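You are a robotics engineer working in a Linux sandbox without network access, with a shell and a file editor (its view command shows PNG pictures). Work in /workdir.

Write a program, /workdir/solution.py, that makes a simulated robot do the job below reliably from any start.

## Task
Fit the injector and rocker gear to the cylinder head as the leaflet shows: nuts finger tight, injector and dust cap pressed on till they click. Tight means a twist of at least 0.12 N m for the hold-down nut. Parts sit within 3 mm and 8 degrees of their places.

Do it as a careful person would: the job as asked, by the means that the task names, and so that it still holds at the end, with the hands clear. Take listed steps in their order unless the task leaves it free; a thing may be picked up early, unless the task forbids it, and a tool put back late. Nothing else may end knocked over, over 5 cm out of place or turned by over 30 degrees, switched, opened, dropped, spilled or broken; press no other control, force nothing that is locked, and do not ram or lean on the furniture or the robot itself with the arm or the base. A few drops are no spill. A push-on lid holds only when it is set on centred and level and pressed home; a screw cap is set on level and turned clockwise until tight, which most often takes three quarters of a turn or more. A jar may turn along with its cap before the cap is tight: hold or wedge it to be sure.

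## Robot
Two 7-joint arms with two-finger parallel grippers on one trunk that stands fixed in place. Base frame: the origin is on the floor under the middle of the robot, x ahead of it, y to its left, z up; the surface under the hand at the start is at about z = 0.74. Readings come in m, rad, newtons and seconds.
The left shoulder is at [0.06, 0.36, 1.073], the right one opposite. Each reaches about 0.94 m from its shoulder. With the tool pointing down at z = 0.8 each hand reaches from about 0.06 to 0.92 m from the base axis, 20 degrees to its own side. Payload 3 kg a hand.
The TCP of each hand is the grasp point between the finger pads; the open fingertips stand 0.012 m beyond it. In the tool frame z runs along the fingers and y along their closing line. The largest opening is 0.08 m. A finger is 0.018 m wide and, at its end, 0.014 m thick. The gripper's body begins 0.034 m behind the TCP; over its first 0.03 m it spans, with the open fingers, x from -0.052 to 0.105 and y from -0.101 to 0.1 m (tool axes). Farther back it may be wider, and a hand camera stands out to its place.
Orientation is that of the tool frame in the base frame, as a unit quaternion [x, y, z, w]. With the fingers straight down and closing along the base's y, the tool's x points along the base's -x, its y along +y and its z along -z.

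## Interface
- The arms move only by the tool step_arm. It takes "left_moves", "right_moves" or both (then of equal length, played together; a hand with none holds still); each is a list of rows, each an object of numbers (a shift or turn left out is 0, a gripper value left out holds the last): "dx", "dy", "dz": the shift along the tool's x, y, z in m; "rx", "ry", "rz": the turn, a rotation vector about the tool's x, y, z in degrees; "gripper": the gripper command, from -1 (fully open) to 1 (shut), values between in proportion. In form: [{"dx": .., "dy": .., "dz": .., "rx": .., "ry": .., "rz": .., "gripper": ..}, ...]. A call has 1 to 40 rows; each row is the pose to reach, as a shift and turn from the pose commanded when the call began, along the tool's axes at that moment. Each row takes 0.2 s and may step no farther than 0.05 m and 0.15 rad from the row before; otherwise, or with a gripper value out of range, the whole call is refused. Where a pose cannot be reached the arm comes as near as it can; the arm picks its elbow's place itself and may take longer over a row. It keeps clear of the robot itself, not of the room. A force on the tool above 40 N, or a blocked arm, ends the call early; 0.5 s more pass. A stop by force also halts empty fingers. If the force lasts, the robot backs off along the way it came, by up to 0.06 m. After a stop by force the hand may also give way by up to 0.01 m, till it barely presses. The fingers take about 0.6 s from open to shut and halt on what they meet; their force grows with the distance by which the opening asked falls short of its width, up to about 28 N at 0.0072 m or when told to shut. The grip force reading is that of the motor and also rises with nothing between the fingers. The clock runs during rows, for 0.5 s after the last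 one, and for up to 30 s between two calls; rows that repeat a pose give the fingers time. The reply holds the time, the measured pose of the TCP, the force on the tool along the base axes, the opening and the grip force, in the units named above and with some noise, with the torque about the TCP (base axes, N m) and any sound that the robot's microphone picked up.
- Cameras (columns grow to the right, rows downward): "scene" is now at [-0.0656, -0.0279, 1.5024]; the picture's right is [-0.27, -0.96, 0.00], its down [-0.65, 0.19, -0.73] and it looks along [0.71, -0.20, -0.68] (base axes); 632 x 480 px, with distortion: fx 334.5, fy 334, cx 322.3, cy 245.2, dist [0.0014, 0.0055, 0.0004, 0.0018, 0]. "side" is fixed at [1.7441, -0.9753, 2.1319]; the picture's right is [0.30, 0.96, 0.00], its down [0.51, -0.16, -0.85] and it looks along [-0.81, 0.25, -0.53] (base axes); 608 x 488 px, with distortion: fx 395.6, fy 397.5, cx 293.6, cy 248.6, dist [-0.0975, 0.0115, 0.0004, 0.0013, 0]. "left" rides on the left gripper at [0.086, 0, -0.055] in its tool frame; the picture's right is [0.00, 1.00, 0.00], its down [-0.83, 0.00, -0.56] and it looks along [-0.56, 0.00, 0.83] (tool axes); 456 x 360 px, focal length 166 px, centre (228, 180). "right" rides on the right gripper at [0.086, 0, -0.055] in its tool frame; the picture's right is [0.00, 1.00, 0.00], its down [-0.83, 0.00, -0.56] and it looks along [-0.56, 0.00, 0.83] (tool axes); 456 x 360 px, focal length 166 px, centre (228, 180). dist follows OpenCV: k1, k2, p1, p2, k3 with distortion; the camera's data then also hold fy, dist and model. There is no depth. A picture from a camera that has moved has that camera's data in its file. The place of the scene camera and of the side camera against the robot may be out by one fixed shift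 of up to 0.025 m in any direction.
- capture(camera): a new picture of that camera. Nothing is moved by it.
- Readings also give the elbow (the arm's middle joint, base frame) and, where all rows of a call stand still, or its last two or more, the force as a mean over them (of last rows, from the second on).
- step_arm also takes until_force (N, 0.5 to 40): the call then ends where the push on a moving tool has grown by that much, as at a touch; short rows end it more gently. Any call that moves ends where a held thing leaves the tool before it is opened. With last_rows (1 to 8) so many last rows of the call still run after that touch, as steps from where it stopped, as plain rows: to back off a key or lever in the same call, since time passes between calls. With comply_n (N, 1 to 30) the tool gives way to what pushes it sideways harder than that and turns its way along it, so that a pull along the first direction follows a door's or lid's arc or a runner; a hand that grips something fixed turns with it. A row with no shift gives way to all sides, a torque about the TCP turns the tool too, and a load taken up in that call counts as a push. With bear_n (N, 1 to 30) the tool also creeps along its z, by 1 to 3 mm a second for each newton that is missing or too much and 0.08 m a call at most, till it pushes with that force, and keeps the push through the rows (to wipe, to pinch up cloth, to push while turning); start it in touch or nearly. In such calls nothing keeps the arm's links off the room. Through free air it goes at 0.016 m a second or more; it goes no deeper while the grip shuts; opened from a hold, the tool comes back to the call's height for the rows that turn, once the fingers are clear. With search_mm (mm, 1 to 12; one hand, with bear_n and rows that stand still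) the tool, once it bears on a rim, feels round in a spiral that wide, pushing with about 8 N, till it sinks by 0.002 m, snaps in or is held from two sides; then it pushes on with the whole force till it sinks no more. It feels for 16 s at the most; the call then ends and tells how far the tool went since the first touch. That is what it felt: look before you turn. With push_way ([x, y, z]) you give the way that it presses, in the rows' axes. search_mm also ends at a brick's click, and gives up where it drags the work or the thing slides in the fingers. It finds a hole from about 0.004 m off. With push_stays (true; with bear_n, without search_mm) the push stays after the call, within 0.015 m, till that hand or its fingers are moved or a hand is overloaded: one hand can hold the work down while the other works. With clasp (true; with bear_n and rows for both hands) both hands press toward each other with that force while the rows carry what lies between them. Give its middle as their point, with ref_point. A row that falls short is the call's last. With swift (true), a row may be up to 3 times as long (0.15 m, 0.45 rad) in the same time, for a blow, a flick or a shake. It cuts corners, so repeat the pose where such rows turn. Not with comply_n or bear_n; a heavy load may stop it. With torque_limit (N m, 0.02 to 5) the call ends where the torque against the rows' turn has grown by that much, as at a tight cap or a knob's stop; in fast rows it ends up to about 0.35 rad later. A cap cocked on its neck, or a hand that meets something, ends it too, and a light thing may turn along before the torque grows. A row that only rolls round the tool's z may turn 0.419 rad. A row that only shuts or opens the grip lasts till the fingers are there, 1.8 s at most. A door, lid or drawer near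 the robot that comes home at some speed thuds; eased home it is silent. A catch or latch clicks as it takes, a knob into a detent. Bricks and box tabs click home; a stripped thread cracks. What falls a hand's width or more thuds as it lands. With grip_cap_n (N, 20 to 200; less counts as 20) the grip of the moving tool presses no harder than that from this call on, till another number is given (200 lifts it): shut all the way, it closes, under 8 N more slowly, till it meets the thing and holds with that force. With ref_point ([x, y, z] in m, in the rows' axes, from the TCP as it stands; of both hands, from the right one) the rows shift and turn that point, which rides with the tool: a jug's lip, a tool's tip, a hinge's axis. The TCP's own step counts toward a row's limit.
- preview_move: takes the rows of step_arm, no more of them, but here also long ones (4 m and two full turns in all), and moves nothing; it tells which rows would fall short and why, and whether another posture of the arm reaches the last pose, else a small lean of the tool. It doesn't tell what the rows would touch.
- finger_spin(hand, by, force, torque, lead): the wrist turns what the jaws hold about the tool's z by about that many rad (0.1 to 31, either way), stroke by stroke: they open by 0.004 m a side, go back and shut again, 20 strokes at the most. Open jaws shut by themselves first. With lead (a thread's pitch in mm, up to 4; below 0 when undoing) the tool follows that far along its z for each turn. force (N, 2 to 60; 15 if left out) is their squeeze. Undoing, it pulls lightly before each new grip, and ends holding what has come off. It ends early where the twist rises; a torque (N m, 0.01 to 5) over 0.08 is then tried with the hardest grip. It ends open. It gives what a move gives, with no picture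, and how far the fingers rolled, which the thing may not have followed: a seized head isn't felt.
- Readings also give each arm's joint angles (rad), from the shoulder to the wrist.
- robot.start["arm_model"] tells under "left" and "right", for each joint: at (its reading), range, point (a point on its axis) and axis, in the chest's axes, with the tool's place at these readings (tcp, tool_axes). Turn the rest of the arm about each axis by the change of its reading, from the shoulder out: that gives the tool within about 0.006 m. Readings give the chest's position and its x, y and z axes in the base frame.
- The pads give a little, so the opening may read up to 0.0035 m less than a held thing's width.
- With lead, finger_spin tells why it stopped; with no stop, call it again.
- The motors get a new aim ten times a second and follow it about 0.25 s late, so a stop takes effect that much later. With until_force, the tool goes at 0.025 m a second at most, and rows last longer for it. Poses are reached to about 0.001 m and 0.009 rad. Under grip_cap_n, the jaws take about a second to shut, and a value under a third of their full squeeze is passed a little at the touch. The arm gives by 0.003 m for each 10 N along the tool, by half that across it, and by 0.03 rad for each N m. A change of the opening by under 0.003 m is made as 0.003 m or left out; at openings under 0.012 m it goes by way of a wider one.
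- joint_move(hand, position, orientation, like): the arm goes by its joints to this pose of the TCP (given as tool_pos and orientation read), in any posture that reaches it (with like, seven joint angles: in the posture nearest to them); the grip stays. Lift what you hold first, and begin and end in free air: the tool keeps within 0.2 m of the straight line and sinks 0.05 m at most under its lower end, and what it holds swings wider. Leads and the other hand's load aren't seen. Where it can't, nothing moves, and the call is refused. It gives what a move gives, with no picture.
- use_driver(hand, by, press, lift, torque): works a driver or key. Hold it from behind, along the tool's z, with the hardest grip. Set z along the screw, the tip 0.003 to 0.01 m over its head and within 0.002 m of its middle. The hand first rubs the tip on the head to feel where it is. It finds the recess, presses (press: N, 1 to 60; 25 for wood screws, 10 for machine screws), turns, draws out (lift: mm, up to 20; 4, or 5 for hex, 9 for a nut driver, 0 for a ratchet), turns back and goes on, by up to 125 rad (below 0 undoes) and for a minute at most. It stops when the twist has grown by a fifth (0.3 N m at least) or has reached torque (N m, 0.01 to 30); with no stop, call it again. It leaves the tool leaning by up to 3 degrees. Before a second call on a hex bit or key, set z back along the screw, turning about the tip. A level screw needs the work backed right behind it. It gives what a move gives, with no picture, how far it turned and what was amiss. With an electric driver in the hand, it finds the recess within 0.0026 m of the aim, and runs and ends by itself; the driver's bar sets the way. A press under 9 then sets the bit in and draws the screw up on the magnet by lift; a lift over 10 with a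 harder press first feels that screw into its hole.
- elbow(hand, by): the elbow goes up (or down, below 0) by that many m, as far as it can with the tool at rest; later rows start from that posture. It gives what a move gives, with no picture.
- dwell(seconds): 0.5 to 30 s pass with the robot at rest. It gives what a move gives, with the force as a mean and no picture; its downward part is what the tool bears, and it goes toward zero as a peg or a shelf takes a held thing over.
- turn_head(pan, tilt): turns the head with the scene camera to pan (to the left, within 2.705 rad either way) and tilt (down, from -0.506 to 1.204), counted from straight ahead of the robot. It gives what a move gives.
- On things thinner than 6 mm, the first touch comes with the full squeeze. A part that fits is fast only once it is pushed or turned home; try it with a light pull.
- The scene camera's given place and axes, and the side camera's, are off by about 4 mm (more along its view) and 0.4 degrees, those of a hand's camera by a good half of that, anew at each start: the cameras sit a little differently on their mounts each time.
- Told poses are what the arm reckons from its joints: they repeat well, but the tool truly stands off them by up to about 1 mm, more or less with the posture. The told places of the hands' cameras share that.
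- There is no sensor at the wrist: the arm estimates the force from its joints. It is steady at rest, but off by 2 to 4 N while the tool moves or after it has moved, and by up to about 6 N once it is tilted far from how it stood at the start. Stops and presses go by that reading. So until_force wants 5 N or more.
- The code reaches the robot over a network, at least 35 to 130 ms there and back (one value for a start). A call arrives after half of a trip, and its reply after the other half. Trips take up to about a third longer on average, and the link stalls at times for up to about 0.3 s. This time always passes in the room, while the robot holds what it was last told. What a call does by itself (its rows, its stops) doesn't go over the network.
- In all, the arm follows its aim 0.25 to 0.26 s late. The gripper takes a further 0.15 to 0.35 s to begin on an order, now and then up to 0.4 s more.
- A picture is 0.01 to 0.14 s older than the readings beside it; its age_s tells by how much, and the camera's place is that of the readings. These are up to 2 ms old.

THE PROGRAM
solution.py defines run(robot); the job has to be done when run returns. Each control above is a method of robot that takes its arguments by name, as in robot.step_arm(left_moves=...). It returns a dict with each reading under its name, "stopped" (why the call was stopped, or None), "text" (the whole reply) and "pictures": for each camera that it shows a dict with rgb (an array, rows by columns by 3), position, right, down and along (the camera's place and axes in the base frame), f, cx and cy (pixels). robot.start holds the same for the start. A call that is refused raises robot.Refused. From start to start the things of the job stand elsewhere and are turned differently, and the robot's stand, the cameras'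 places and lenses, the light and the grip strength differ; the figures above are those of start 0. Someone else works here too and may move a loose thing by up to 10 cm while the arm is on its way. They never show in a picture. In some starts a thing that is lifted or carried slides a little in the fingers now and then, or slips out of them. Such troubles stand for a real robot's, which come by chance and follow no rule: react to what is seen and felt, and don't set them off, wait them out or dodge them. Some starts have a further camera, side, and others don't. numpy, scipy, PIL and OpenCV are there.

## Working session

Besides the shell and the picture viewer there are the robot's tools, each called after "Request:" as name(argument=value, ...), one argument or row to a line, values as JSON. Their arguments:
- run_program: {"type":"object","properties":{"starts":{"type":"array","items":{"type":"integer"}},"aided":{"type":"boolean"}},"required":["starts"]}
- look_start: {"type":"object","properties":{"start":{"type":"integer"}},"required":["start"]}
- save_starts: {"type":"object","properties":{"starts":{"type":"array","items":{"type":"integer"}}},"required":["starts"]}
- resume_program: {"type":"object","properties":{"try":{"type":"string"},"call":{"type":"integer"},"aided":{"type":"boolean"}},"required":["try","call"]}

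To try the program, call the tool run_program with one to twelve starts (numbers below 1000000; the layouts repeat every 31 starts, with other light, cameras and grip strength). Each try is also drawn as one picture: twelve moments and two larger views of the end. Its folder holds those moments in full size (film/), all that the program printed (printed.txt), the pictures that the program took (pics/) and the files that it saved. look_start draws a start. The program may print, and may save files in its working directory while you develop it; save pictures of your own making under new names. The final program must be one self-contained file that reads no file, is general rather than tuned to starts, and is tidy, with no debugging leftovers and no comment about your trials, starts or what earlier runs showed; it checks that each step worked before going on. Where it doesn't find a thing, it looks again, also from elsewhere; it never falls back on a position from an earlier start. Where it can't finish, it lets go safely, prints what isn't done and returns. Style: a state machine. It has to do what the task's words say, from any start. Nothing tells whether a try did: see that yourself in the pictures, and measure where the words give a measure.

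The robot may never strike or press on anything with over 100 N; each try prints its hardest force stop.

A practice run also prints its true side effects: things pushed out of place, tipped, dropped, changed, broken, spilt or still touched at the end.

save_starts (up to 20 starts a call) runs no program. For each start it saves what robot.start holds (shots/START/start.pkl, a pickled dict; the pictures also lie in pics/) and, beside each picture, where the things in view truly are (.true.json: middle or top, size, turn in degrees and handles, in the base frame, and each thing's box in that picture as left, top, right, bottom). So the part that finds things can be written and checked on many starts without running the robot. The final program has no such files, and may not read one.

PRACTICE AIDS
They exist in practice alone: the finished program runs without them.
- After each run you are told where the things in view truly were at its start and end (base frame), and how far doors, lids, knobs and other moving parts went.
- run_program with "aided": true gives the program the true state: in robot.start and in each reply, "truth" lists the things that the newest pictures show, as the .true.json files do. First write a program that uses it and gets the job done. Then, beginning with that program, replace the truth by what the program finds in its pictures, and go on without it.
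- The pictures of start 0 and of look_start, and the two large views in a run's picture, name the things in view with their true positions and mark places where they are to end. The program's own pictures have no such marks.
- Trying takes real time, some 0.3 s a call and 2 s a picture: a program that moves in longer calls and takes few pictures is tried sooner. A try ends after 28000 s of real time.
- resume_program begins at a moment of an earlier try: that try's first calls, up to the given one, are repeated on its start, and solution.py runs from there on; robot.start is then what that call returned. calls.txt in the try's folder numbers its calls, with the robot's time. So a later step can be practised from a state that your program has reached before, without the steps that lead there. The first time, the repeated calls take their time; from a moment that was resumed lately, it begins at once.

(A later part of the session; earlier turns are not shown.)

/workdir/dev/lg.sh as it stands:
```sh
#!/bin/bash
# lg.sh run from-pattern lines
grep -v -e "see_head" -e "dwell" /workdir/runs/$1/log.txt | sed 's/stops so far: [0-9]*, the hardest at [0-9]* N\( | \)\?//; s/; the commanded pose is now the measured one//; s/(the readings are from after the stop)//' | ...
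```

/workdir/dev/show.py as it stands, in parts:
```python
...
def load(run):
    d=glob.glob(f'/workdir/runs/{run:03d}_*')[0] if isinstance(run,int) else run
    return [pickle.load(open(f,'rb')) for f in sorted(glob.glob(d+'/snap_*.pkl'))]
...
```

```bash
cd /workdir && bash dev/lg.sh 030_start226 "== check \[right bridge\]" 40 230; cat dev/show_fit.py; cat dev/hand_map.py | head -40
```

```text
== check [right bridge] #332 t=702 cpu=111 mb=233 pic 78
  EXC Setback('the right bridge does not sit right')
== choose [right bridge] #334 t=703 cpu=111 mb=233 pic 79
== inspect [right bridge] #334 t=703 cpu=113 mb=233 pic 79 plan right cost 1.8 pitch 0 x 20 depth 1.2 open 27 seat True lean 1
  follow d=1.9 bridge v[79, 80] sup 0.25 moved [ 0.1  0.  -1.9][0.2 0.1 5.8] at [ 653.  -142.7  895. ] lean 1 err [-0.2  0.4  2.1] true tilt 0 yaw -90.0
  EXC Setback('the bridge does not lie as it did')
== find_again [right bridge] #342 t=718 cpu=113 mb=233 pic 81
  #344 t=725 step_a r n=1  pos=[ 632.6 -107.4  934.5] F=[1.2, -1.7, -0.5] w=80.0 g=0.1  
  recognise nothing at [ 652.7 -142.7  851.5]
== survey [right bridge] #349 t=729 cpu=119 mb=233 pic 83
== find_parts [right bridge] #382 t=781 cpu=121 mb=233 pic 93
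  recognise bridge v[93, 94] sup 0.29 moved [ 0.3  0.6 -1.5][-1.3 -0.1 -0. ] at [ 584.8 -482.6  746.8] lean 1 err [ -68.2 -339.8 -146.1] true tilt 0 yaw -90.0
  recognise bridge v[95, 96] sup 0.28 moved [-0.2 -0.1  0.1][-8.5 -0.2 -0.3] at [ 665.3 -556.   764.4] lean 167 err [  11.5 -414.4 -142.5] true tilt 0 yaw -90.0
  recognise bridge v[97, 98] sup 0.29 moved [ 0.   0.  -0.1][ 2.3 -0.3 -0.2] at [ 581.4 -483.   748.1] lean 3 err [ -71.7 -340.4 -144.8] true tilt 0 yaw -90.0
  recognise bridge v[99, 100] sup 0.29 moved [-0.3 -1.2 -0.1][-0.   0.1 -0. ] at [ 591.7 -490.8  747.4] lean 90 err [ -61.2 -354.9 -152.6] true tilt 0 yaw -90.0
== survey [right bridge] #406 t=831 cpu=152 mb=233 pic 101
== find_parts [right bridge] #440 t=884 cpu=153 mb=233 pic 111
  #446 t=898 step_a r n=1  pos=[ 848.4 -115.7  867.5] F=[1.3, -1.0, 1.0] w=80.0 g=0.0  
  recognise bridge v[111, 112] sup 0.29 moved [ 0.3 -0.5 -0.5][-3.7 -1.4  0.1] at [854.7 -65.1 851.8] lean 1 err [201.8  77.7 -41.1] true tilt 0 yaw -90.0
  recognise bridge v[113, 114] sup 0.39 moved [0.2 0.  1. ][-0.1 -0.8 -0. ] at [832.  -39.9 764.8] lean 113 err [ 172.4  103.3 -138. ] true tilt 0 yaw -90.0
  recognise bridge v[115, 116] sup 0.37 moved [ 0.5  1.7 -1.4][-0.7  0.1 -0.1] at [ 619.3 -496.4  746. ] lean 72 err [ -33.7 -360.2 -151.9] true tilt 0 yaw -90.0
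  recognise bridge v[117, 118] sup 0.42 moved [-0.5  0.  -0.1][-0.2 -0.1  2.2] at [ 615.2 -507.8  751.6] lean 115 err [ -37.7 -358.4 -151.4] true tilt 0 yaw -90.0
== survey [right bridge] #467 t=946 cpu=181 mb=233 pic 119
== find_parts [right bridge] #501 t=999 cpu=183 mb=233 pic 129
  recognise bridge v[129, 130] sup 0.33 moved [-0.1 -0.8 -0. ][0.3 0.2 0.2] at [ 611.3 -494.3  744.6] lean 36 err [ -41.7 -355.5 -149.6] true tilt 0 yaw -90.0
  recognise bridge v[131, 132] sup 0.34 moved [ 0.1 -0.2 -0.3][0.  0.  0.6] at [ 674.  -543.3  739.8] lean 0 err [  21.  -400.3 -153.1] true tilt 0 yaw -90.0
  recognise bridge v[133, 134] sup 0.48 moved [-0.9 -2.1  2.1][ 3.3 -1.1 -8.8] at [ 667.2 -535.3  745.8] lean 25 err [  13.6 -395.2 -147.7] true tilt 0 yaw -90.0
  recognise bridge v[135, 136] sup 0.35 moved [-0.6 -0.1  0. ][-0.5 -1.4  1.2] at [ 646.3 -501.1  746.3] lean 46 err [  -6.7 -353.  -148.8] true tilt 0 yaw -90.0
  recognise bridge v[137, 138] sup 0.29 moved [ 0.2 -0.4 -1.6][-1.  -0.3  0.1] at [ 626.2 -482.5  746.7] lean 0 err [ -26.9 -339.5 -146.2] true tilt 0 yaw -90.0
  recognise bridge v[139, 140] sup 0.29 moved [ 0.1 -1.3 -0.3][-0.  -0.  -0.2] at [ 605.7 -483.   747.8] lean 0 err [ -47.3 -340.  -145.1] true tilt 0 yaw -90.0
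  EXC Setback('no bridge was found')
== recover [right bridge] #538 t=1078 cpu=226 mb=233 pic 141
== choose [right bridge] #538 t=1078 cpu=226 mb=233 pic 141
== survey [right bridge] #538 t=1078 cpu=226 mb=233 pic 141
== find_parts [right bridge] #571 t=1129 cpu=227 mb=233 pic 151
  recognise bridge v[151, 152] sup 0.35 moved [ 0.6 -0.9 -0.5][-0.3 -0.3  0. ] at [ 680.6 -490.6  755. ] lean 87 err [  27.6 -340.5 -144.6] true tilt 0 yaw -90.0
  recognise bridge v[153, 154] sup 0.41 moved [ 1.6 -0.8 -0.1][-7.8 -4.5  2.2] at [ 678.5 -542.6  748.7] lean 10 err [  26.  -398.4 -144.4] true tilt 0 yaw -90.0
  recognise bridge v[155, 156] sup 0.36 moved [ 0.3  1.2 -0.3][ 0.8 -0.1 -0.4] at [ 690.4 -503.3  746. ] lean 58 err [  37.4 -354.3 -150.2] true tilt 0 yaw -90.0
  recognise nothing at [ 668.3 -554.2  747.1]
  recognise bridge v[159, 160] sup 0.30 moved [-1.1  1.9 -5.4][-5.2  0.3  0.3] at [ 597.5 -496.7  743.1] lean 31 err [ -55.4 -357.4 -150.9] true tilt 0 yaw -90.0
  EXC Setback('no bridge was found')
# usage: show_fit.py run snap... : the snapshots with the logged fits drawn in
exec(open('/workdir/dev/hand_map.py').read())
run=sys.argv[1]; F=pickle.load(open(f'/workdir/runs/{run}/fits.pkl','rb')); ims=[]
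size=int(os.environ.get('SIZE',300)); pad=int(os.environ.get('PAD',25))
for k in map(int,sys.argv[2:]):
    d=pickle.load(open(f'/workdir/runs/{run}/snap_{k:03d}.pkl','rb'))
    fits=[f for f in F if k in f[1] and f[0]!='head']
    if not fits: ims.append(label(cv2.resize(pic(d)['rgb'][::-1,::-1],None,fx=size/456,fy=size/456).copy(),f'{k}')); continue
    name,nums,frame,cams=fits[-1]; tool,mount=cams[nums.index(k)]
    v=View(pic(d),d[d['cam']+'_width'],mount,0.65); v.tool=tool
    ims.append(label(overlay(v,[(K[name].shape,frame)],size=size,pad=pad),f'{k} {d["tag"]}'))
sheet(ims,int(os.environ.get('COLS',4)))
# usage: hand_map.py run snap : draws relief + hand skin from a snapshot
exec(open('/workdir/dev/data.py').read())
K={s.kind.name:s.kind for s in STEPS}; SH=dict(LEAFLET=LEAFLET,TUBE=TUBE,A=INJECTOR_BOARD,B=ROCKER_BOARD); ST={s.name:s for s in STEPS}
def state(run,call):
    f=[f for f in sorted(glob.glob(f'/workdir/runs/{run}/state_*.pkl')) if int(f[-8:-4])<=call][-1]; S=pickle.load(open(f,'rb'))
    b=Bench(); b.head=S['head'][1]; b.fixtures={SH[k]:f for k,f in S['fixtures']}; b.parts=[Part(K[k],f) for k,f in S['parts']]; b.seated=[(ST[n],f) for n,f in S['seated']]; b.steps=list(STEPS[len(b.seated):])
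    class R: pass
    r=R(); r.start=pickle.load(open(f'/workdir/shots/{int(run.split("start")[1])%31}/start.pkl','rb')); link=Link(r); arms=[Arm(link,n) for n in('left','right')]
    for a,h,m,o in zip(arms,S['head'],S['mount'],S['off']): a.head=h; a.mount[:]=m; a.camera_offsets=o
    return b,arms
def view_of(run,k,arms):
    d=pickle.load(open(f'/workdir/runs/{run}/snap_{k:03d}.pkl','rb')); a=arms[d['cam']=='right']
    v=View(pic(d),d[d["cam"]+"_width"],a.mount,a.clarity); v.tool[:3,3]-=np.median(a.camera_offsets,axis=0); v.number=k; v.d=d; return v
def topmap(b,pts,c,half=200,size=400):
    rel=Relief(b.bodies()); H=rel.grown[0]; c=rel.cells(np.array([c]))[0]
    im=H[c[0]-half:c[0]+half,c[1]-half:c[1]+half][::-1,::-1]; im=cv2.applyColorMap(np.clip(np.sqrt((im-TABLE+1e-6)/0.27)*255,0,255).astype(np.uint8),cv2.COLORMAP_TURBO)[:,:,::-1].copy()
    for q in rel.cells(pts): im[np.clip(half-1-(q[0]-c[0]),0,2*half-1),np.clip(half-1-(q[1]-c[1]),0,2*half-1)]=255
    return cv2.resize(im,(size,size),interpolation=cv2.INTER_AREA)
def fk(model,q,chest=np.array([0,0,1.0729])):
    T=np.eye(4); P=[];A=[]
    for a0,p,ax,qi in zip(model['at'],model['point'],model['axis'],q):
        p=np.array(p);ax=np.array(ax); P.append(carry(T,p)+chest); A.append(T[:3,:3]@ax)
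        T=T@pose(p,ax*(qi-a0))@pose(-p)
    return np.array(P),np.array(A),shift(*chest)@T@pose(model['tcp'],np.array(model['tool_axes']).T)
```

```bash
cd /workdir && cat src/30_vision.py src/37_locate.py
```

```text
# ---------------------------------------------------------------- pictures and edge fitting

CAMERA_PITCH = 34.18 * DEG
CAMERA_MOUNT = pose((0.0857, 0, -0.0547), np.array([
    [0, -np.cos(CAMERA_PITCH), -np.sin(CAMERA_PITCH)],
    [1, 0, 0],
    [0, -np.sin(CAMERA_PITCH), np.cos(CAMERA_PITCH)]]))
LAST_FREE_ROW = 306


def finger_solids(opening):
    """The two fingers in the tool frame."""
    solids = []
    for side in (1, -1):
        inner = opening / MM / 2
        for outline in ([(0, -6.5), (15, -6.5), (13, 12), (0, 12)],
                        [(6, -6), (15, -42), (28, -42), (28, -26), (15, 0)]):
            outline = np.array(outline, float) + (inner, 0)
            solids.append(Solid((outline * (side, 1))[::side], -9.5, 9.5, ALONG_X))
    return solids


def hidden(tool, points, skin, bodies):
    """Which of the points lie behind one of the bodies, for the camera on a tool in that pose."""
    eye = (tool @ CAMERA_MOUNT)[:3, 3]
    return sum((shape.hides(carry(inverse(frame), eye), carry(inverse(frame), points), skin)
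                for shape, frame in bodies), np.zeros(len(points))) > 0


class View:
    """One picture of a hand camera, with the tool's pose. Clarity is the support that it gives to a true fit."""

    def __init__(self, picture, opening, mount, clarity):
        axes = Rotation.from_matrix(np.array([picture[k] for k in ("right", "down", "along")]).T)
        self.tool = pose(picture["position"], axes.as_matrix()) @ inverse(CAMERA_MOUNT)
        self.mount, self.clarity = mount, clarity
        self.rgb = np.asarray(picture["rgb"], np.uint8)
        self.smooth = cv2.GaussianBlur(self.rgb.astype(np.float32), (0, 0), 0.6)
        self.focal = picture["f"]
        self.centre = np.array([picture["cx"], picture["cy"]]) - 0.5
        self.fingers = finger_solids(opening)

    @property
    def camera(self):
        return self.tool @ self.mount

    def pixels(self, points):
        """Where points, given in the camera's frame, fall in the picture."""
        return points[..., :2] / np.maximum(points[..., 2:], 1e-3) * self.focal + self.centre

    def project(self, points):
        return self.pixels(carry(inverse(self.camera), points))

    def rays(self, pixels):
        flat = (np.atleast_2d(pixels) - self.centre) / self.focal
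        return unit(np.c_[flat, np.ones(len(flat))] @ self.camera[:3, :3].T)

    def sample(self, pixels):
        return cv2.remap(self.smooth, pixels.astype(np.float32), None, cv2.INTER_LINEAR, None, cv2.BORDER_REPLICATE)

    def free_pixels(self, bodies=()):
        """Marks the pixels that show neither the hand nor one of the bodies."""
        free = np.zeros(self.rgb.shape[:2], np.uint8)
        free[1:LAST_FREE_ROW, 1:-1] = 1
        corners = [carry(self.tool, finger.corners) for finger in self.fingers]
        corners += [carry(frame, solid.corners) for shape, frame in bodies for solid in shape.solids]
        for points in corners:
            local = carry(inverse(self.camera), points)
            if local[:, 2].max() > 0.02:
                outline = np.clip(self.pixels(local), -20000, 20000).round().astype(np.int32)
                cv2.fillConvexPoly(free, cv2.convexHull(outline), 0)
        return cv2.erode(free, np.ones((5, 5)))

    def shows(self, points, others=(), skin=1.0 * MM):
        """Which points are in the picture, behind neither the fingers nor the other bodies."""
        local = carry(inverse(self.camera), points)
        pixels = self.pixels(local)
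        free = ((local[:, 2] > 0.02) & (pixels > 4).all(1)
                & (pixels < (self.rgb.shape[1] - 5, LAST_FREE_ROW)).all(1))
        in_tool = carry(inverse(self.tool), points)
        for finger in self.fingers:
            free[free] = ~finger.hides(self.mount[:3, 3], in_tool[free], skin)
        for shape, frame in others:
            back = inverse(frame)
            free[free] = ~shape.hides(carry(back, self.camera[:3, 3]), carry(back, points[free]), skin / 2)
        return free


class Edges:
    """The model's visible edge points in one view, each matched to a step in the picture."""

    def __init__(self, view, shape, frame, reach, others=()):
        shown, outline = shape.seen_from(carry(inverse(frame), view.camera[:3, 3]))
        free = view.shows(carry(frame, shape.points[shown]), others)
        self.view, self.index, self.outline = view, shown[free], outline[free]
        self.points = shape.points[self.index]
        self.count = len(self.index)
        if not self.count:
            return
        to_camera = inverse(view.camera) @ frame
        self.at = view.pixels(carry(to_camera, self.points))
        run = view.pixels(carry(to_camera, self.points + 1e-4 * shape.tangents[self.index])) - self.at
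        self.size = np.minimum(np.linalg.norm(run, axis=1) * shape.lengths[self.index] / 1e-4, 3.0)
        self.normal = unit(run)[:, ::-1] * (1, -1)
        self.search(unit(run), reach)

    def search(self, tangent, reach):
        offsets = np.arange(-reach - 1.5, reach + 1.6, 0.5)
        line = self.at[:, None] + offsets[:, None] * self.normal[:, None]
        profile = sum(self.view.sample(line + k * tangent[:, None]) for k in (-0.8, 0, 0.8)) / 3
        level = (profile[:, 2:] + profile[:, :-2]).mean(2) / 2
        steps = np.linalg.norm(profile[:, 2:] - profile[:, :-2], axis=2) / np.sqrt((level + 30) / 130)
        middle, offsets = steps[:, 1:-1], offsets[2:-2]
        peaks = (middle >= steps[:, :-2]) & (middle > steps[:, 2:])
        merit = np.where(peaks, middle / (middle + 25), 0) * np.exp(-0.5 * (offsets / (0.7 * reach)) ** 2)
        best, rows = merit.argmax(1), np.arange(self.count)
        before, peak, after = (steps[rows, best + k] for k in range(3))
        self.offset = offsets[best] + 0.25 * (after - before) / np.maximum(2 * peak - before - after, 1e-6)
        self.strength = np.where(peaks[rows, best], peak ** 2 / (peak ** 2 + 12.0 ** 2), 0)
        self.offset = np.where(self.strength > 0, self.offset, 0)
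        self.found = self.at + self.offset[:, None] * self.normal

    def misses(self, to_camera):
        return ((self.view.pixels(carry(to_camera, self.points)) - self.found) * self.normal).sum(1)

    def slopes(self, to_camera, pivot):
        """How the misses grow as the body moves in a frame that is given in the camera's."""
        points = carry(to_camera, self.points)
        depthwise = -(self.normal * points[:, :2]).sum(1) / points[:, 2]
        push = np.c_[self.normal, depthwise] * (self.view.focal / points[:, 2:]) @ pivot[:3, :3]
        return np.c_[push, np.cross(carry(inverse(pivot), points), push)]

    def weights(self, misses, scale):
        return self.size * self.strength / (1 + (misses / scale) ** 2) ** 2


class Fit:
    """Moves a shape until its edges lie on those in the pictures.

    The spread tells how far it may shift and turn in the pivot's axes. With mount_spread, the
    mount of the camera that took the views is fitted as well."""

    def __init__(self, shape, frame, views, spread, reaches, others=(), pivot=None, mount_spread=None):
        self.shape, self.views, self.others = shape, views, tuple(others)
        self.pivot = pose(carry(frame, shape.middle)) if pivot is None else pivot
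        self.start, self.motion = inverse(self.pivot) @ frame, np.eye(4)
        self.spread = np.r_[spread, () if mount_spread is None else mount_spread]
        for reach in reaches:
            self.matches = self.match(reach)
            for _ in range(3):
                self.improve(max(0.7, reach / 2.5))

    @property
    def frame(self):
        return self.pivot @ self.motion @ self.start

    def match(self, reach):
        matches = [Edges(view, self.shape, self.frame, reach, self.others) for view in self.views]
        return [edges for edges in matches if edges.count]

    def improve(self, scale):
        with_mount = len(self.spread) > 6
        state = np.r_[self.motion[:3, 3], turn_of(self.motion)]
        if with_mount:
            mount = self.views[0].mount
            state = np.r_[state, mount[:3, 3] - CAMERA_MOUNT[:3, 3], turn_of(mount @ inverse(CAMERA_MOUNT))]
        firmness, pull = np.diag(self.spread ** -2.0), state / self.spread ** 2
        for edges in self.matches:
            back = inverse(edges.view.camera)
            to_camera = back @ self.frame
            misses = edges.misses(to_camera)
            slopes = edges.slopes(to_camera, back @ self.pivot @ pose(self.motion[:3, 3]))
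            if with_mount:
                slopes = np.c_[slopes, -edges.slopes(to_camera, pose(turn=mount[:3, :3].T))]
            weights = 0.5 * edges.weights(misses, scale)
            firmness += slopes.T @ (slopes * weights[:, None])
            pull += slopes.T @ (weights * misses)
        step = -np.linalg.solve(firmness, pull)
        self.motion = nudged(self.motion, step[:6])
        if with_mount:
            mount[:] = nudged(mount, step[6:])

    def tallies(self):
        """The edges that should show and those that do, view by view, as the moments of their normals."""
        tallies = []
        for edges in self.match(1.5):
            size = edges.size * np.where(edges.outline, 1.0, 0.7)
            shown = size * edges.strength * np.exp(-(edges.offset / 0.9) ** 2)
            tallies.append([edges.normal.T * weights @ edges.normal for weights in (size, shown)])
        return np.array(tallies).reshape(-1, 2, 2, 2).swapaxes(0, 1)

    @property
    def lengths(self):
        return np.trace(self.tallies, axis1=2, axis2=3)

    @property
    def support(self):
        expected, found = self.lengths.sum(1)
        return found / (expected + 10)

    @property
    def certainty(self):
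        """About 1 for a true fit. It asks for edges in all directions, so that a few long lines will not do."""
        expected, found = self.tallies
        shares = np.sqrt(np.abs(np.linalg.det(found)) / np.linalg.det(expected + 2.5 * np.eye(2)))
        return shares @ self.lengths[0] / max(self.lengths[0].sum(), 1) / self.views[0].clarity

    @property
    def merit(self):
        """The length of the edges that show, less a share of all those that should."""
        return self.lengths.sum(1) @ (-0.4 * self.views[0].clarity, 1)


LOOSE = (4 * MM, 4 * MM, 3 * MM, 0.15, 0.15, 0.2)
LEANING = (4 * MM, 4 * MM, 1 * MM, 0.02, 0.02, 0.2)
LEVEL = (4 * MM, 4 * MM, 0.4 * MM, 0.002, 0.002, 0.2)
JOGS = [np.r_[x, y, 0, 0, 0, 0.04 * (-1) ** k] for k, (x, y) in enumerate(circle(3.5 * MM, corners=6))]
JOLTS = [np.r_[0, 0, 0, x, y, 0] for x, y in circle(0.15, corners=6)] + [2 * jog for jog in JOGS]
FLOORS = (TABLE, TABLE + BOARD)
LOOKALIKES = ((INJECTOR,), (PEDESTAL,), (CLAMP,), (LONG_ROCKER, SHORT_ROCKER), (BRIDGE,), (NUT, CAP))


def lookalikes(kind):
    return next(kinds for kinds in LOOKALIKES if kind in kinds)


def nearby(bodies, point, radius):
    return [(shape, frame) for shape, frame in bodies if shape.distance(carry(inverse(frame), [point]))[0] < radius]


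def screens(bodies):
    """The bodies as they hide or mimic loose parts, which may lie on the boards."""
    return [(MARKS.get(shape, shape), frame) for shape, frame in bodies]


def yellow_outline(view, point):
    """The convex outline of the yellow patch that lies nearest to the point in a picture."""
    pixel = view.project(point)
    radius = int(28 * MM * view.focal / np.linalg.norm(view.camera[:3, 3] - point))
    corner = np.round(pixel).astype(int) - radius
    if not view.shows(point[None])[0]:
        return None
    patch = cv2.getRectSubPix(view.smooth, (2 * radius + 1,) * 2, (corner + radius).astype(float))
    tint = np.log((patch[..., 1] + 12) / (patch[..., 2] + 12))
    ground = np.percentile(np.r_[tint[0], tint[-1], tint[:, 0], tint[:, -1]], 75)
    contrast = np.percentile(tint, 97) - ground
    yellow = (tint > ground + max(0.35 * contrast, 0.12)).astype(np.uint8)
    outlines = [cv2.convexHull(contour)[:, 0] + corner
                for contour in cv2.findContours(yellow, cv2.RETR_EXTERNAL, cv2.CHAIN_APPROX_NONE)[0]]
    outlines = [outline.astype(np.float32) for outline in outlines]
    return min((outline for outline in outlines if cv2.contourArea(outline) > (0.35 * radius) ** 2),
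               key=lambda outline: np.linalg.norm(centroid(outline) - pixel), default=None)


def centroid(outline):
    moments = cv2.moments(outline)
    return np.array([moments["m10"], moments["m01"]]) / moments["m00"]


def crossing(lines, height, firmly):
    """The point nearest to the lines of sight, held to about that height."""
    firmness = np.diag([1e-6, 1e-6, firmly]) + sum(np.eye(3) - np.outer(ray, ray) for _, ray in lines)
    return np.linalg.solve(firmness, firmly * height * UP + sum(eye - ray * (ray @ eye) for eye, ray in lines))


def settled(kind, frame, relief, margin=0):
    """The pose in which a part comes to rest if it is let down from the given one."""
    centre = carry(frame, kind.centre)
    points = carry(frame, kind.skin) - centre
    clearances = points[:, 2] - relief.heights(points + centre, margin)
    rest = linprog((1, 0, 0), -np.c_[np.ones(len(points)), points[:, :2]], clearances,
                   bounds=((None, None), (-0.25, 0.25), (-0.25, 0.25))).x
    return pose((*centre[:2], rest[0]), (rest[2], -rest[1], 0)) @ shift(*-centre) @ frame


class Scene:
    """Close views of a place, with what is known to stand about it."""

    def __init__(self, views, point, bodies):
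        self.views, self.point, self.bodies, self.screens = views, point, nearby(bodies, point, 0.15), screens(bodies)
        self.ground = Relief([body for body in self.bodies if body[0] in (HEAD, LEAFLET, *BOARDS)], guarded=False)

    def fit(self, kind, frame, spread, reaches):
        return Fit(kind.shape, frame, self.views, spread, reaches, self.bodies)

    def credit(self, kind, fit):
        """The merit of a fit; less if it floats over the ground or sinks into it, none if it is buried."""
        skin = carry(fit.frame, kind.skin)
        floating, sinking = self.ground.headroom(skin, 3), -self.ground.headroom(skin, -3)
        fault = max(floating, sinking, 1 * MM) - 1 * MM
        return min(fit.merit, fit.merit * (sinking < 15 * MM) / (1 + (fault / (3 * MM)) ** 2))

    def at_rest(self, kind, free):
        """The credit and the fit of the part as it would settle, unless the free fit is clearly better."""
        options = [(0.8 * self.credit(kind, free), free)]
        for aside, margin in ((0, 0), (0, -3), (-2 * MM, 0), (2 * MM, 0))[:2 if kind.is_small else 4]:
            frame = settled(kind, free.frame @ shift(y=aside), self.ground, margin)
            rest = self.fit(kind, frame, LEVEL if lean_of(frame) < 0.01 else LEANING, (2.5, 2, 1.5))
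            options.append((self.credit(kind, rest), rest))
        return max(options, key=lambda option: option[0])

    def follow(self, part):
        """The fit of a part that is thought to lie as it did."""
        kind, reaches = part.kind, (part.kind.reaches[0] + 2, *part.kind.reaches, 1.5)
        if part.in_tube:
            return self.fit(kind, part.frame, (3 * MM, 3 * MM, 1.5 * MM, 0.02, 0.02, 1e-4), reaches)
        spread = LEVEL if lean_of(part.frame) < 0.01 else LEANING
        return self.at_rest(kind, self.fit(kind, part.frame, spread, reaches))[1]

    def recognise(self, kinds, fallen, hunches=()):
        """Which of the kinds lies here, and the fit that tells how. Fallen gives the odds of a fall."""
        guesses = (self.small_guesses if kinds[0].is_small else self.large_guesses)(kinds, fallen)
        fits = [(odds, kind, self.fit(kind, frame, spread, kind.reaches))
                for kind, frame, spread, odds in (*guesses, *hunches) if odds]
        rough, best = [], (0, None, None)
        for odds, kind, fit in sorted(fits, key=lambda option: -option[0] * self.credit(*option[1:])):
            if not any(same is kind and is_near(other.frame, fit.frame, 0.7 * MM, 0.03) for _, same, other in rough):
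                rough.append((odds, kind, fit))
        standing = [option for option in rough[4:] if lean_of(option[2].frame) < 0.3]
        for odds, kind, fit in rough[:4] + standing[:2]:
            credit, fit = self.at_rest(kind, self.jogged(kind, fit, bool(fallen) and not kind.is_small))
            if credit * odds > best[0]:
                best = (credit * odds, kind, fit)
        return best[1:]

    def jogged(self, kind, fit, tumbled):
        """The best of a fit and of others that start a little off it, since it may hang on the wrong edges."""
        for _ in range(1 + 3 * tumbled):
            last, middle = fit, pose(carry(fit.frame, kind.shape.middle))
            fits = [self.fit(kind, nudged(middle, jog) @ inverse(middle) @ fit.frame, fit.spread, reaches)
                    for jogs, reaches in ((JOGS, (3, 2)), (JOLTS * tumbled, (7, 4, 2))) for jog in jogs]
            fit = max(fit, *fits, key=functools.partial(self.credit, kind))
            if fit.merit < last.merit + 5:
                break
        return fit

    def small_guesses(self, kinds, fallen):
        """The ways in which a nut or a cap may stand, lie or lean on an edge."""
        outlines = [(view, yellow_outline(view, self.point)) for view in self.views]
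        lines = [(view.camera[:3, 3], view.rays(centroid(outline))[0])
                 for view, outline in outlines if outline is not None]
        if not lines:
            return
        middle, headings = crossing(lines, self.point[2], 0.02), range(0, 360, 30)
        at_edge = np.ptp(self.ground.heights(middle + np.c_[circle(10 * MM), np.zeros(32)])) > 3 * MM
        for kind in kinds:
            leans = [(0, 0, 1.0), (180, 0, fallen / 1.2)] + [(33, heading, float(at_edge)) for heading in headings]
            leans += [(103 if kind is NUT else 90, heading, fallen) for heading in headings]
            for (lean, heading, odds), turn in itertools.product(leans, (0, 20, 40) if kind is NUT else (0,)):
                attitude = spin(z=heading * DEG) @ spin(x=lean * DEG) @ spin(z=turn * DEG) @ shift(*-kind.shape.middle)
                height = middle[2] - self.ground.headroom(middle + carry(attitude, kind.skin) * (0.7, 0.7, 1), 0)
                spread = (*LEANING[:3], *LOOSE[3:]) if lean % 180 else LEVEL
                yield kind, pose(crossing(lines, height, 100)) @ attitude, spread, odds

    def large_guesses(self, kinds, fallen):
        """The ways in which one of the larger parts may lie, by the outlines that show."""
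        atlas = Atlas(self.views, self.screens, self.point[:2], (0.05, 0.05), 0.085, 1.5 * MM)
        for rank, attitude in enumerate(kinds[0].attitudes[:None if fallen else 1]):
            frames = [frame for kind in kinds for frame in atlas.outlines(
                kind.shape, kind.headings(attitude, 6 * DEG), 2 if rank else 3, attitude, FLOORS)]
            for kind, frame in itertools.product(kinds, frames):
                middle = pose(carry(frame, kind.shape.middle))
                starts = [frame, middle @ spin(z=np.pi) @ inverse(middle) @ frame][:1 + bool(rank)]
                for start in starts + [settled(kind, start, self.ground) for start in starts]:
                    yield kind, start, LOOSE, fallen if rank else 1.0


def calibrated_head(head, views):
    """Fits the mount of the camera that took the views, together with the head's pose."""
    mount, results = views[0].mount, []
    for offset in np.vstack([np.zeros(3), 4 * MM * np.eye(3), -4 * MM * np.eye(3)]):
        mount[:] = shift(*offset) @ CAMERA_MOUNT
        fit = Fit(HEAD, head, views, (5 * MM, 5 * MM, 0.5 * MM, 0.001, 0.001, 0.03),
                  (10, 8, 6, 4, 3, 2, 1.5, 1.5), mount_spread=(3 * MM,) * 3 + (0.005,) * 3)
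        results.append((fit.support, fit.frame, mount.copy()))
    support, head, mount[:] = max(results, key=lambda result: result[0])
    return head, support
```

```bash
cd /workdir && SIZE=420 PAD=40 COLS=3 python3 dev/show_fit.py 030_start226 76 77 78 79 80 && python3 - <<'E'
exec(open('/workdir/dev/hand_map.py').read())
ims=[]
for k in (76,78,79,80):
    d=pickle.load(open(f'/workdir/runs/030_start226/snap_{k:03d}.pkl','rb')); ims.append(cv2.resize(pic(d)['rgb'][::-1,::-1],None,fx=1.5,fy=1.5))
im=np.vstack([np.hstack(ims[:2]),np.hstack(ims[2:])]); cv2.imwrite('/workdir/view/b.png',im[:,:,::-1])
E
```

```text
(no output)
```

View /workdir/view/b.png

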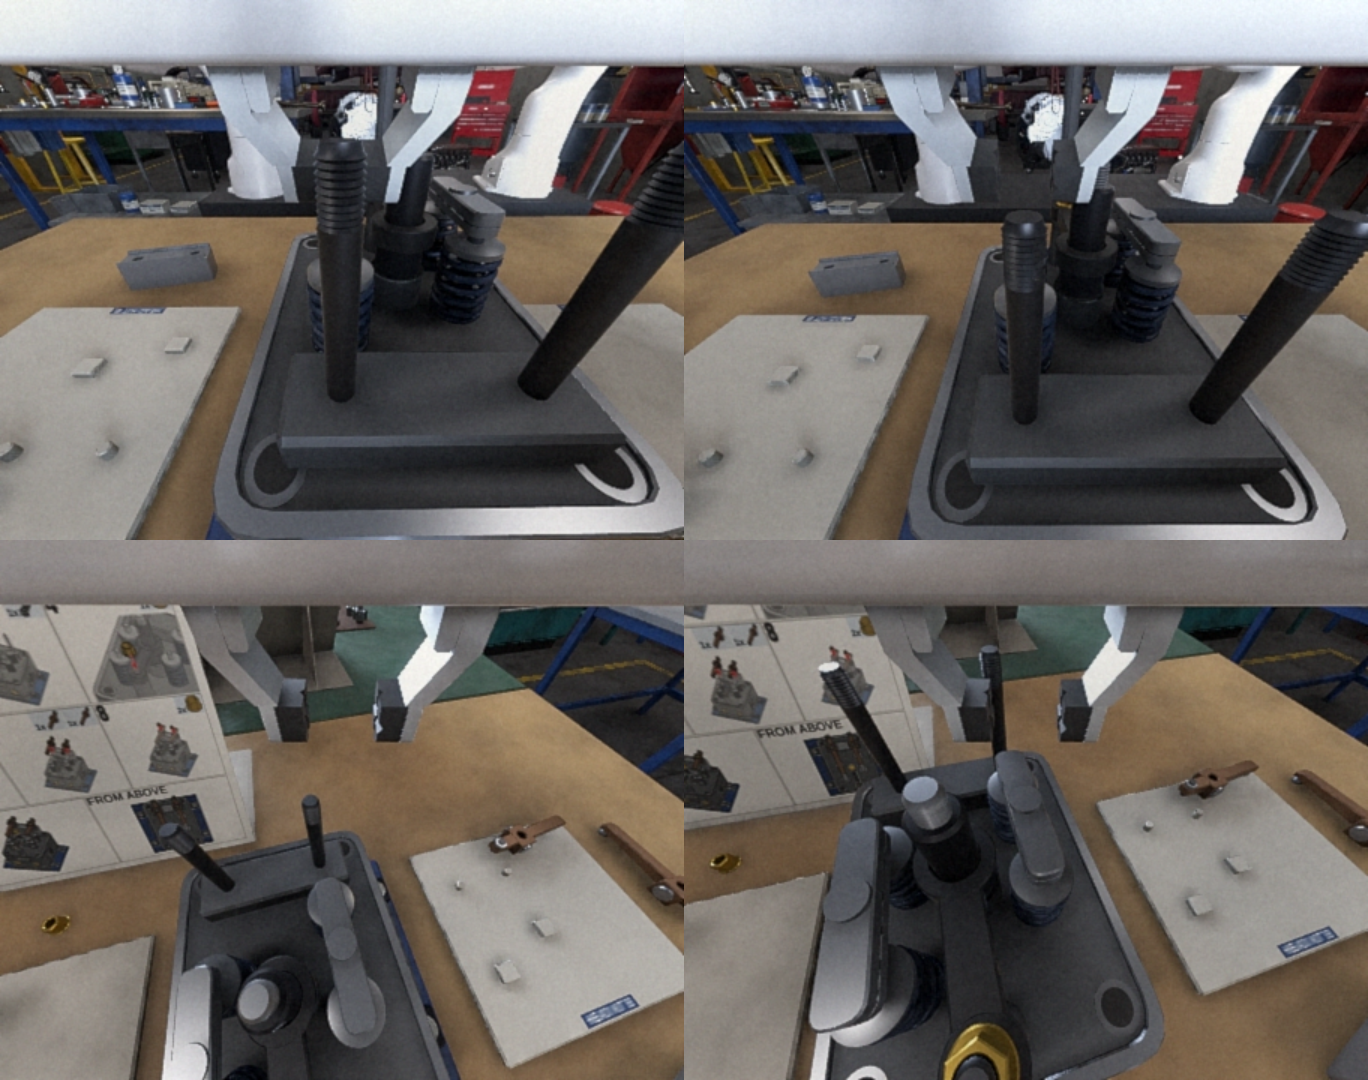

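```bash
cd /workdir && bash dev/lg.sh 030_start224 "CHAOS" 200 200 | grep -v -E "^  #|== (survey|find_parts|recover)" | head -60; echo ------; bash dev/lg.sh 030_start223 "CHAOS" 200 200 | grep -v -E "^  #|== (survey|find_parts|recover)" | head -24
```

```text
  CHAOS dropped injector at [ 10.4  50.6 303.5]
  EXC Setback('dropped on purpose')
== find_again [injector] #185 t=364 cpu=114 mb=235 pic 53
  recognise nothing at [650.6 -57.2 966.2]
  follow d=3.2 injector v[55, 56, 57, 58] sup 0.24 moved [1.2 1.3 1.3][1.1 0.5 0. ] at [698.2 183.5 753.2] lean 1 err [69.9 -8.  70.2] true tilt 90 yaw -120.0
  recognise nothing at [597.5 224.4 753. ]
  recognise injector v[67, 68] sup 0.24 moved [ 1.5  1.5 -1.7][2.2 2.2 0.4] at [558.3 126.9 747.8] lean 88 err [-64.1  15.6 -11.1] true tilt 90 yaw -120.0
  recognise nothing at [660.  156.9 761. ]
  recognise nothing at [672.5 184.4 761. ]
  follow d=3.5 injector v[73, 74, 75, 76] sup 0.21 moved [ 2.2 -0.9  2. ][ 0.5 -0.4  0. ] at [700.8 179.8 754. ] lean 1 err [ 71.2 -10.9  71. ] true tilt 90 yaw -120.0
  recognise nothing at [600.  221.9 753. ]
  recognise nothing at [585.  196.9 753. ]
  recognise nothing at [632.5 169.4 753. ]
  recognise nothing at [652.5 191.9 753. ]
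  follow d=2.1 injector v[91, 92, 93, 94] sup 0.31 moved [-1.1 -2.  -0.3][ 0.1 -0.   0. ] at [698.5 179.  751.6] lean 0 err [ 69.5 -11.2  68.6] true tilt 90 yaw -120.0
== choose [injector] #344 t=645 cpu=192 mb=235 pic 101
== inspect [injector] #344 t=645 cpu=221 mb=235 pic 101 plan left cost 0.5 pitch 0 x 0 depth 3.2 open 31 seat True lean 0
  follow d=3.2 injector v[101, 102] sup 0.23 moved [ 0.  -2.6 -1.7][-0.  -0.3  0. ] at [699.9 178.1 750.3] lean 0 err [ 70.5 -11.8  67.3] true tilt 90 yaw -120.0
  EXC Setback('the injector does not lie as it did')
== find_again [injector] #351 t=687 cpu=221 mb=235 pic 103
  recognise nothing at [699.5 180.8 831. ]
  follow d=2.2 injector v[105, 106, 107, 108] sup 0.24 moved [0.9 0.8 1.2][0.7 0.6 0. ] at [697.8 182.5 753.1] lean 1 err [69.7 -8.4 70.1] true tilt 90 yaw -120.0
  recognise nothing at [597.5 224.4 753. ]
  recognise nothing at [585.  196.9 753. ]
  recognise nothing at [660.  156.9 761. ]
  recognise nothing at [675.  181.9 761. ]
  follow d=2.5 injector v[123, 124, 125, 126] sup 0.22 moved [ 1.5 -0.4  2.2][0.6 0.2 0. ] at [699.5 180.1 754.1] lean 1 err [ 70.8 -10.8  71.1] true tilt 90 yaw -120.0
  recognise nothing at [585.  196.9 753. ]
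  recognise nothing at [600.  221.9 753. ]
  recognise nothing at [630.  171.9 753. ]
  recognise nothing at [647.5 194.4 761. ]
  follow d=2.5 injector v[141, 142, 143, 144] sup 0.32 moved [-1.  -1.   2.2][ 0.4 -0.1  0. ] at [698.5 179.6 754.2] lean 0 err [ 69.4 -11.   71.2] true tilt 90 yaw -120.0
== choose [injector] #506 t=961 cpu=297 mb=235 pic 151
== inspect [injector] #506 t=961 cpu=325 mb=235 pic 151 plan left cost 0.5 pitch 0 x 0 depth 3.2 open 31 seat True lean 0
  follow d=2.9 injector v[151, 152] sup 0.26 moved [-1.3 -0.4 -0.5][-1.1  0.5  0. ] at [697.3 178.1 751.5] lean 1 err [ 69.  -10.4  68.5] true tilt 90 yaw -120.0
  EXC Setback('the injector does not lie as it did')
== find_again [injector] #513 t=1002 cpu=325 mb=235 pic 153
  recognise nothing at [699.4 180.  830.9]
  follow d=3.8 injector v[155, 156, 157, 158] sup 0.25 moved [0.7 1.7 0.8][ 1.3  1.5 -0. ] at [696.  184.1 752.7] lean 2 err [69.  -7.7 69.7] true tilt 90 yaw -120.0
  recognise nothing at [597.5 224.4 753. ]
  recognise nothing at [580.  199.4 753. ]
  recognise nothing at [660.  156.9 761. ]
  recognise nothing at [630.  171.9 753. ]
  follow d=3.6 injector v[173, 174, 175, 176] sup 0.22 moved [ 2.5 -1.2  1.9][-0.2 -0.1 -0. ] at [700.6 178.5 753.8] lean 0 err [ 71.5 -11.2  70.8] true tilt 90 yaw -120.0
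  recognise nothing at [585.  196.9 753. ]
  recognise nothing at [600.  221.9 753. ]
  recognise nothing at [630.  171.9 753. ]
  recognise nothing at [647.5 194.4 761. ]
  follow d=2.1 injector v[191, 192, 193, 194] sup 0.30 moved [-1.3 -0.4 -0.7][1.1 0.3 0. ] at [698.  180.7 751.2] lean 1 err [ 69.4 -10.7  68.2] true tilt 90 yaw -120.0
== choose [injector] #670 t=1284 cpu=407 mb=235 pic 201
== inspect [injector] #670 t=1284 cpu=434 mb=235 pic 201 plan left cost 0.5 pitch 0 x 0 depth 3.2 open 31 seat True lean 0
  follow d=2.5 injector v[201, 202] sup 0.27 moved [-0.4  1.6  0.1][0.5 0.4 0. ] at [698.8 182.  752. ] lean 1 err [70.3 -8.7 69. ] true tilt 90 yaw -120.0
  EXC Setback('the injector does not lie as it did')
== find_again [injector] #677 t=1326 cpu=435 mb=235 pic 203
  recognise nothing at [699.7 179.7 830.9]
  follow d=3.1 injector v[205, 206, 207, 208] sup 0.24 moved [1.5 0.8 1.5][1.2 0.3 0. ] at [698.7 183.2 753.4] lean 1 err [70.2 -8.5 70.4] true tilt 90 yaw -120.0
  recognise nothing at [597.5 224.4 753. ]
  recognise nothing at [585.  196.9 753. ]
  recognise nothing at [660.  156.9 761. ]
  recognise nothing at [675.  181.9 761. ]
------
  CHAOS dropped injector at [ 27.6  36.9 301.8]
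  EXC Setback('dropped on purpose')
== find_again [injector] #364 t=669 cpu=256 mb=326 pic 89
  recognise nothing at [668.1 -72.7 965.9]
  follow d=3.9 injector v[91, 92, 93, 94] sup 0.22 moved [ 0.2 -2.4  2.3][-0.3 -1.  -0. ] at [690.  192.7 754.2] lean 1 err [ 14.8 283.2 -34.8] true tilt 77 yaw -10.0
  recognise nothing at [ 642.9 -357.   753. ]
  recognise nothing at [ 730.4 -352.   753. ]
  recognise nothing at [ 607.9 -289.5  753. ]
  recognise nothing at [ 627.9 -349.5  761. ]
  follow d=3.2 injector v[109, 110, 111, 112] sup 0.20 moved [0.9 3.2 1.6][-0.5 -0.2 -0. ] at [690.8 197.4 753.5] lean 1 err [ 16.5 288.2 -35.5] true tilt 77 yaw -10.0
  recognise nothing at [ 642.9 -364.5  753. ]
  recognise injector v[121, 122] sup 0.31 moved [-1.4 -0.3 -1.1][2.9 0.5 1.7] at [ 204.1 -315.   761.3] lean 90 err [-469.4 -146.  -107. ] true tilt 77 yaw -10.0
  recognise nothing at [ 290.4 -414.5  761. ]
  follow d=3.0 injector v[125, 126, 127, 128] sup 0.25 moved [ 0.7 -1.5  2.3][ 0.1 -0.5  0. ] at [691.1 194.  754.2] lean 0 err [ 16.5 283.8 -34.8] true tilt 77 yaw -10.0
  recognise nothing at [265.4 185.5 761. ]
  recognise nothing at [830.4 430.5 761. ]
  recognise nothing at [ 607.9 -289.5  753. ]
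  recognise nothing at [822.9 458.  761. ]
  EXC Setback('no injector was found')
== choose [injector] #545 t=1018 cpu=363 mb=326 pic 143
  follow d=3.1 injector v[143, 144, 145, 146] sup 0.21 moved [-0.3 -1.9  2.3][-0.1 -0.7 -0. ] at [689.7 193.3 754.2] lean 1 err [ 14.8 283.4 -34.9] true tilt 77 yaw -10.0
  recognise nothing at [ 642.9 -367.   761. ]
  recognise nothing at [ 627.9 -354.5  761. ]
  recognise nothing at [ 730.4 -357.   761. ]
```

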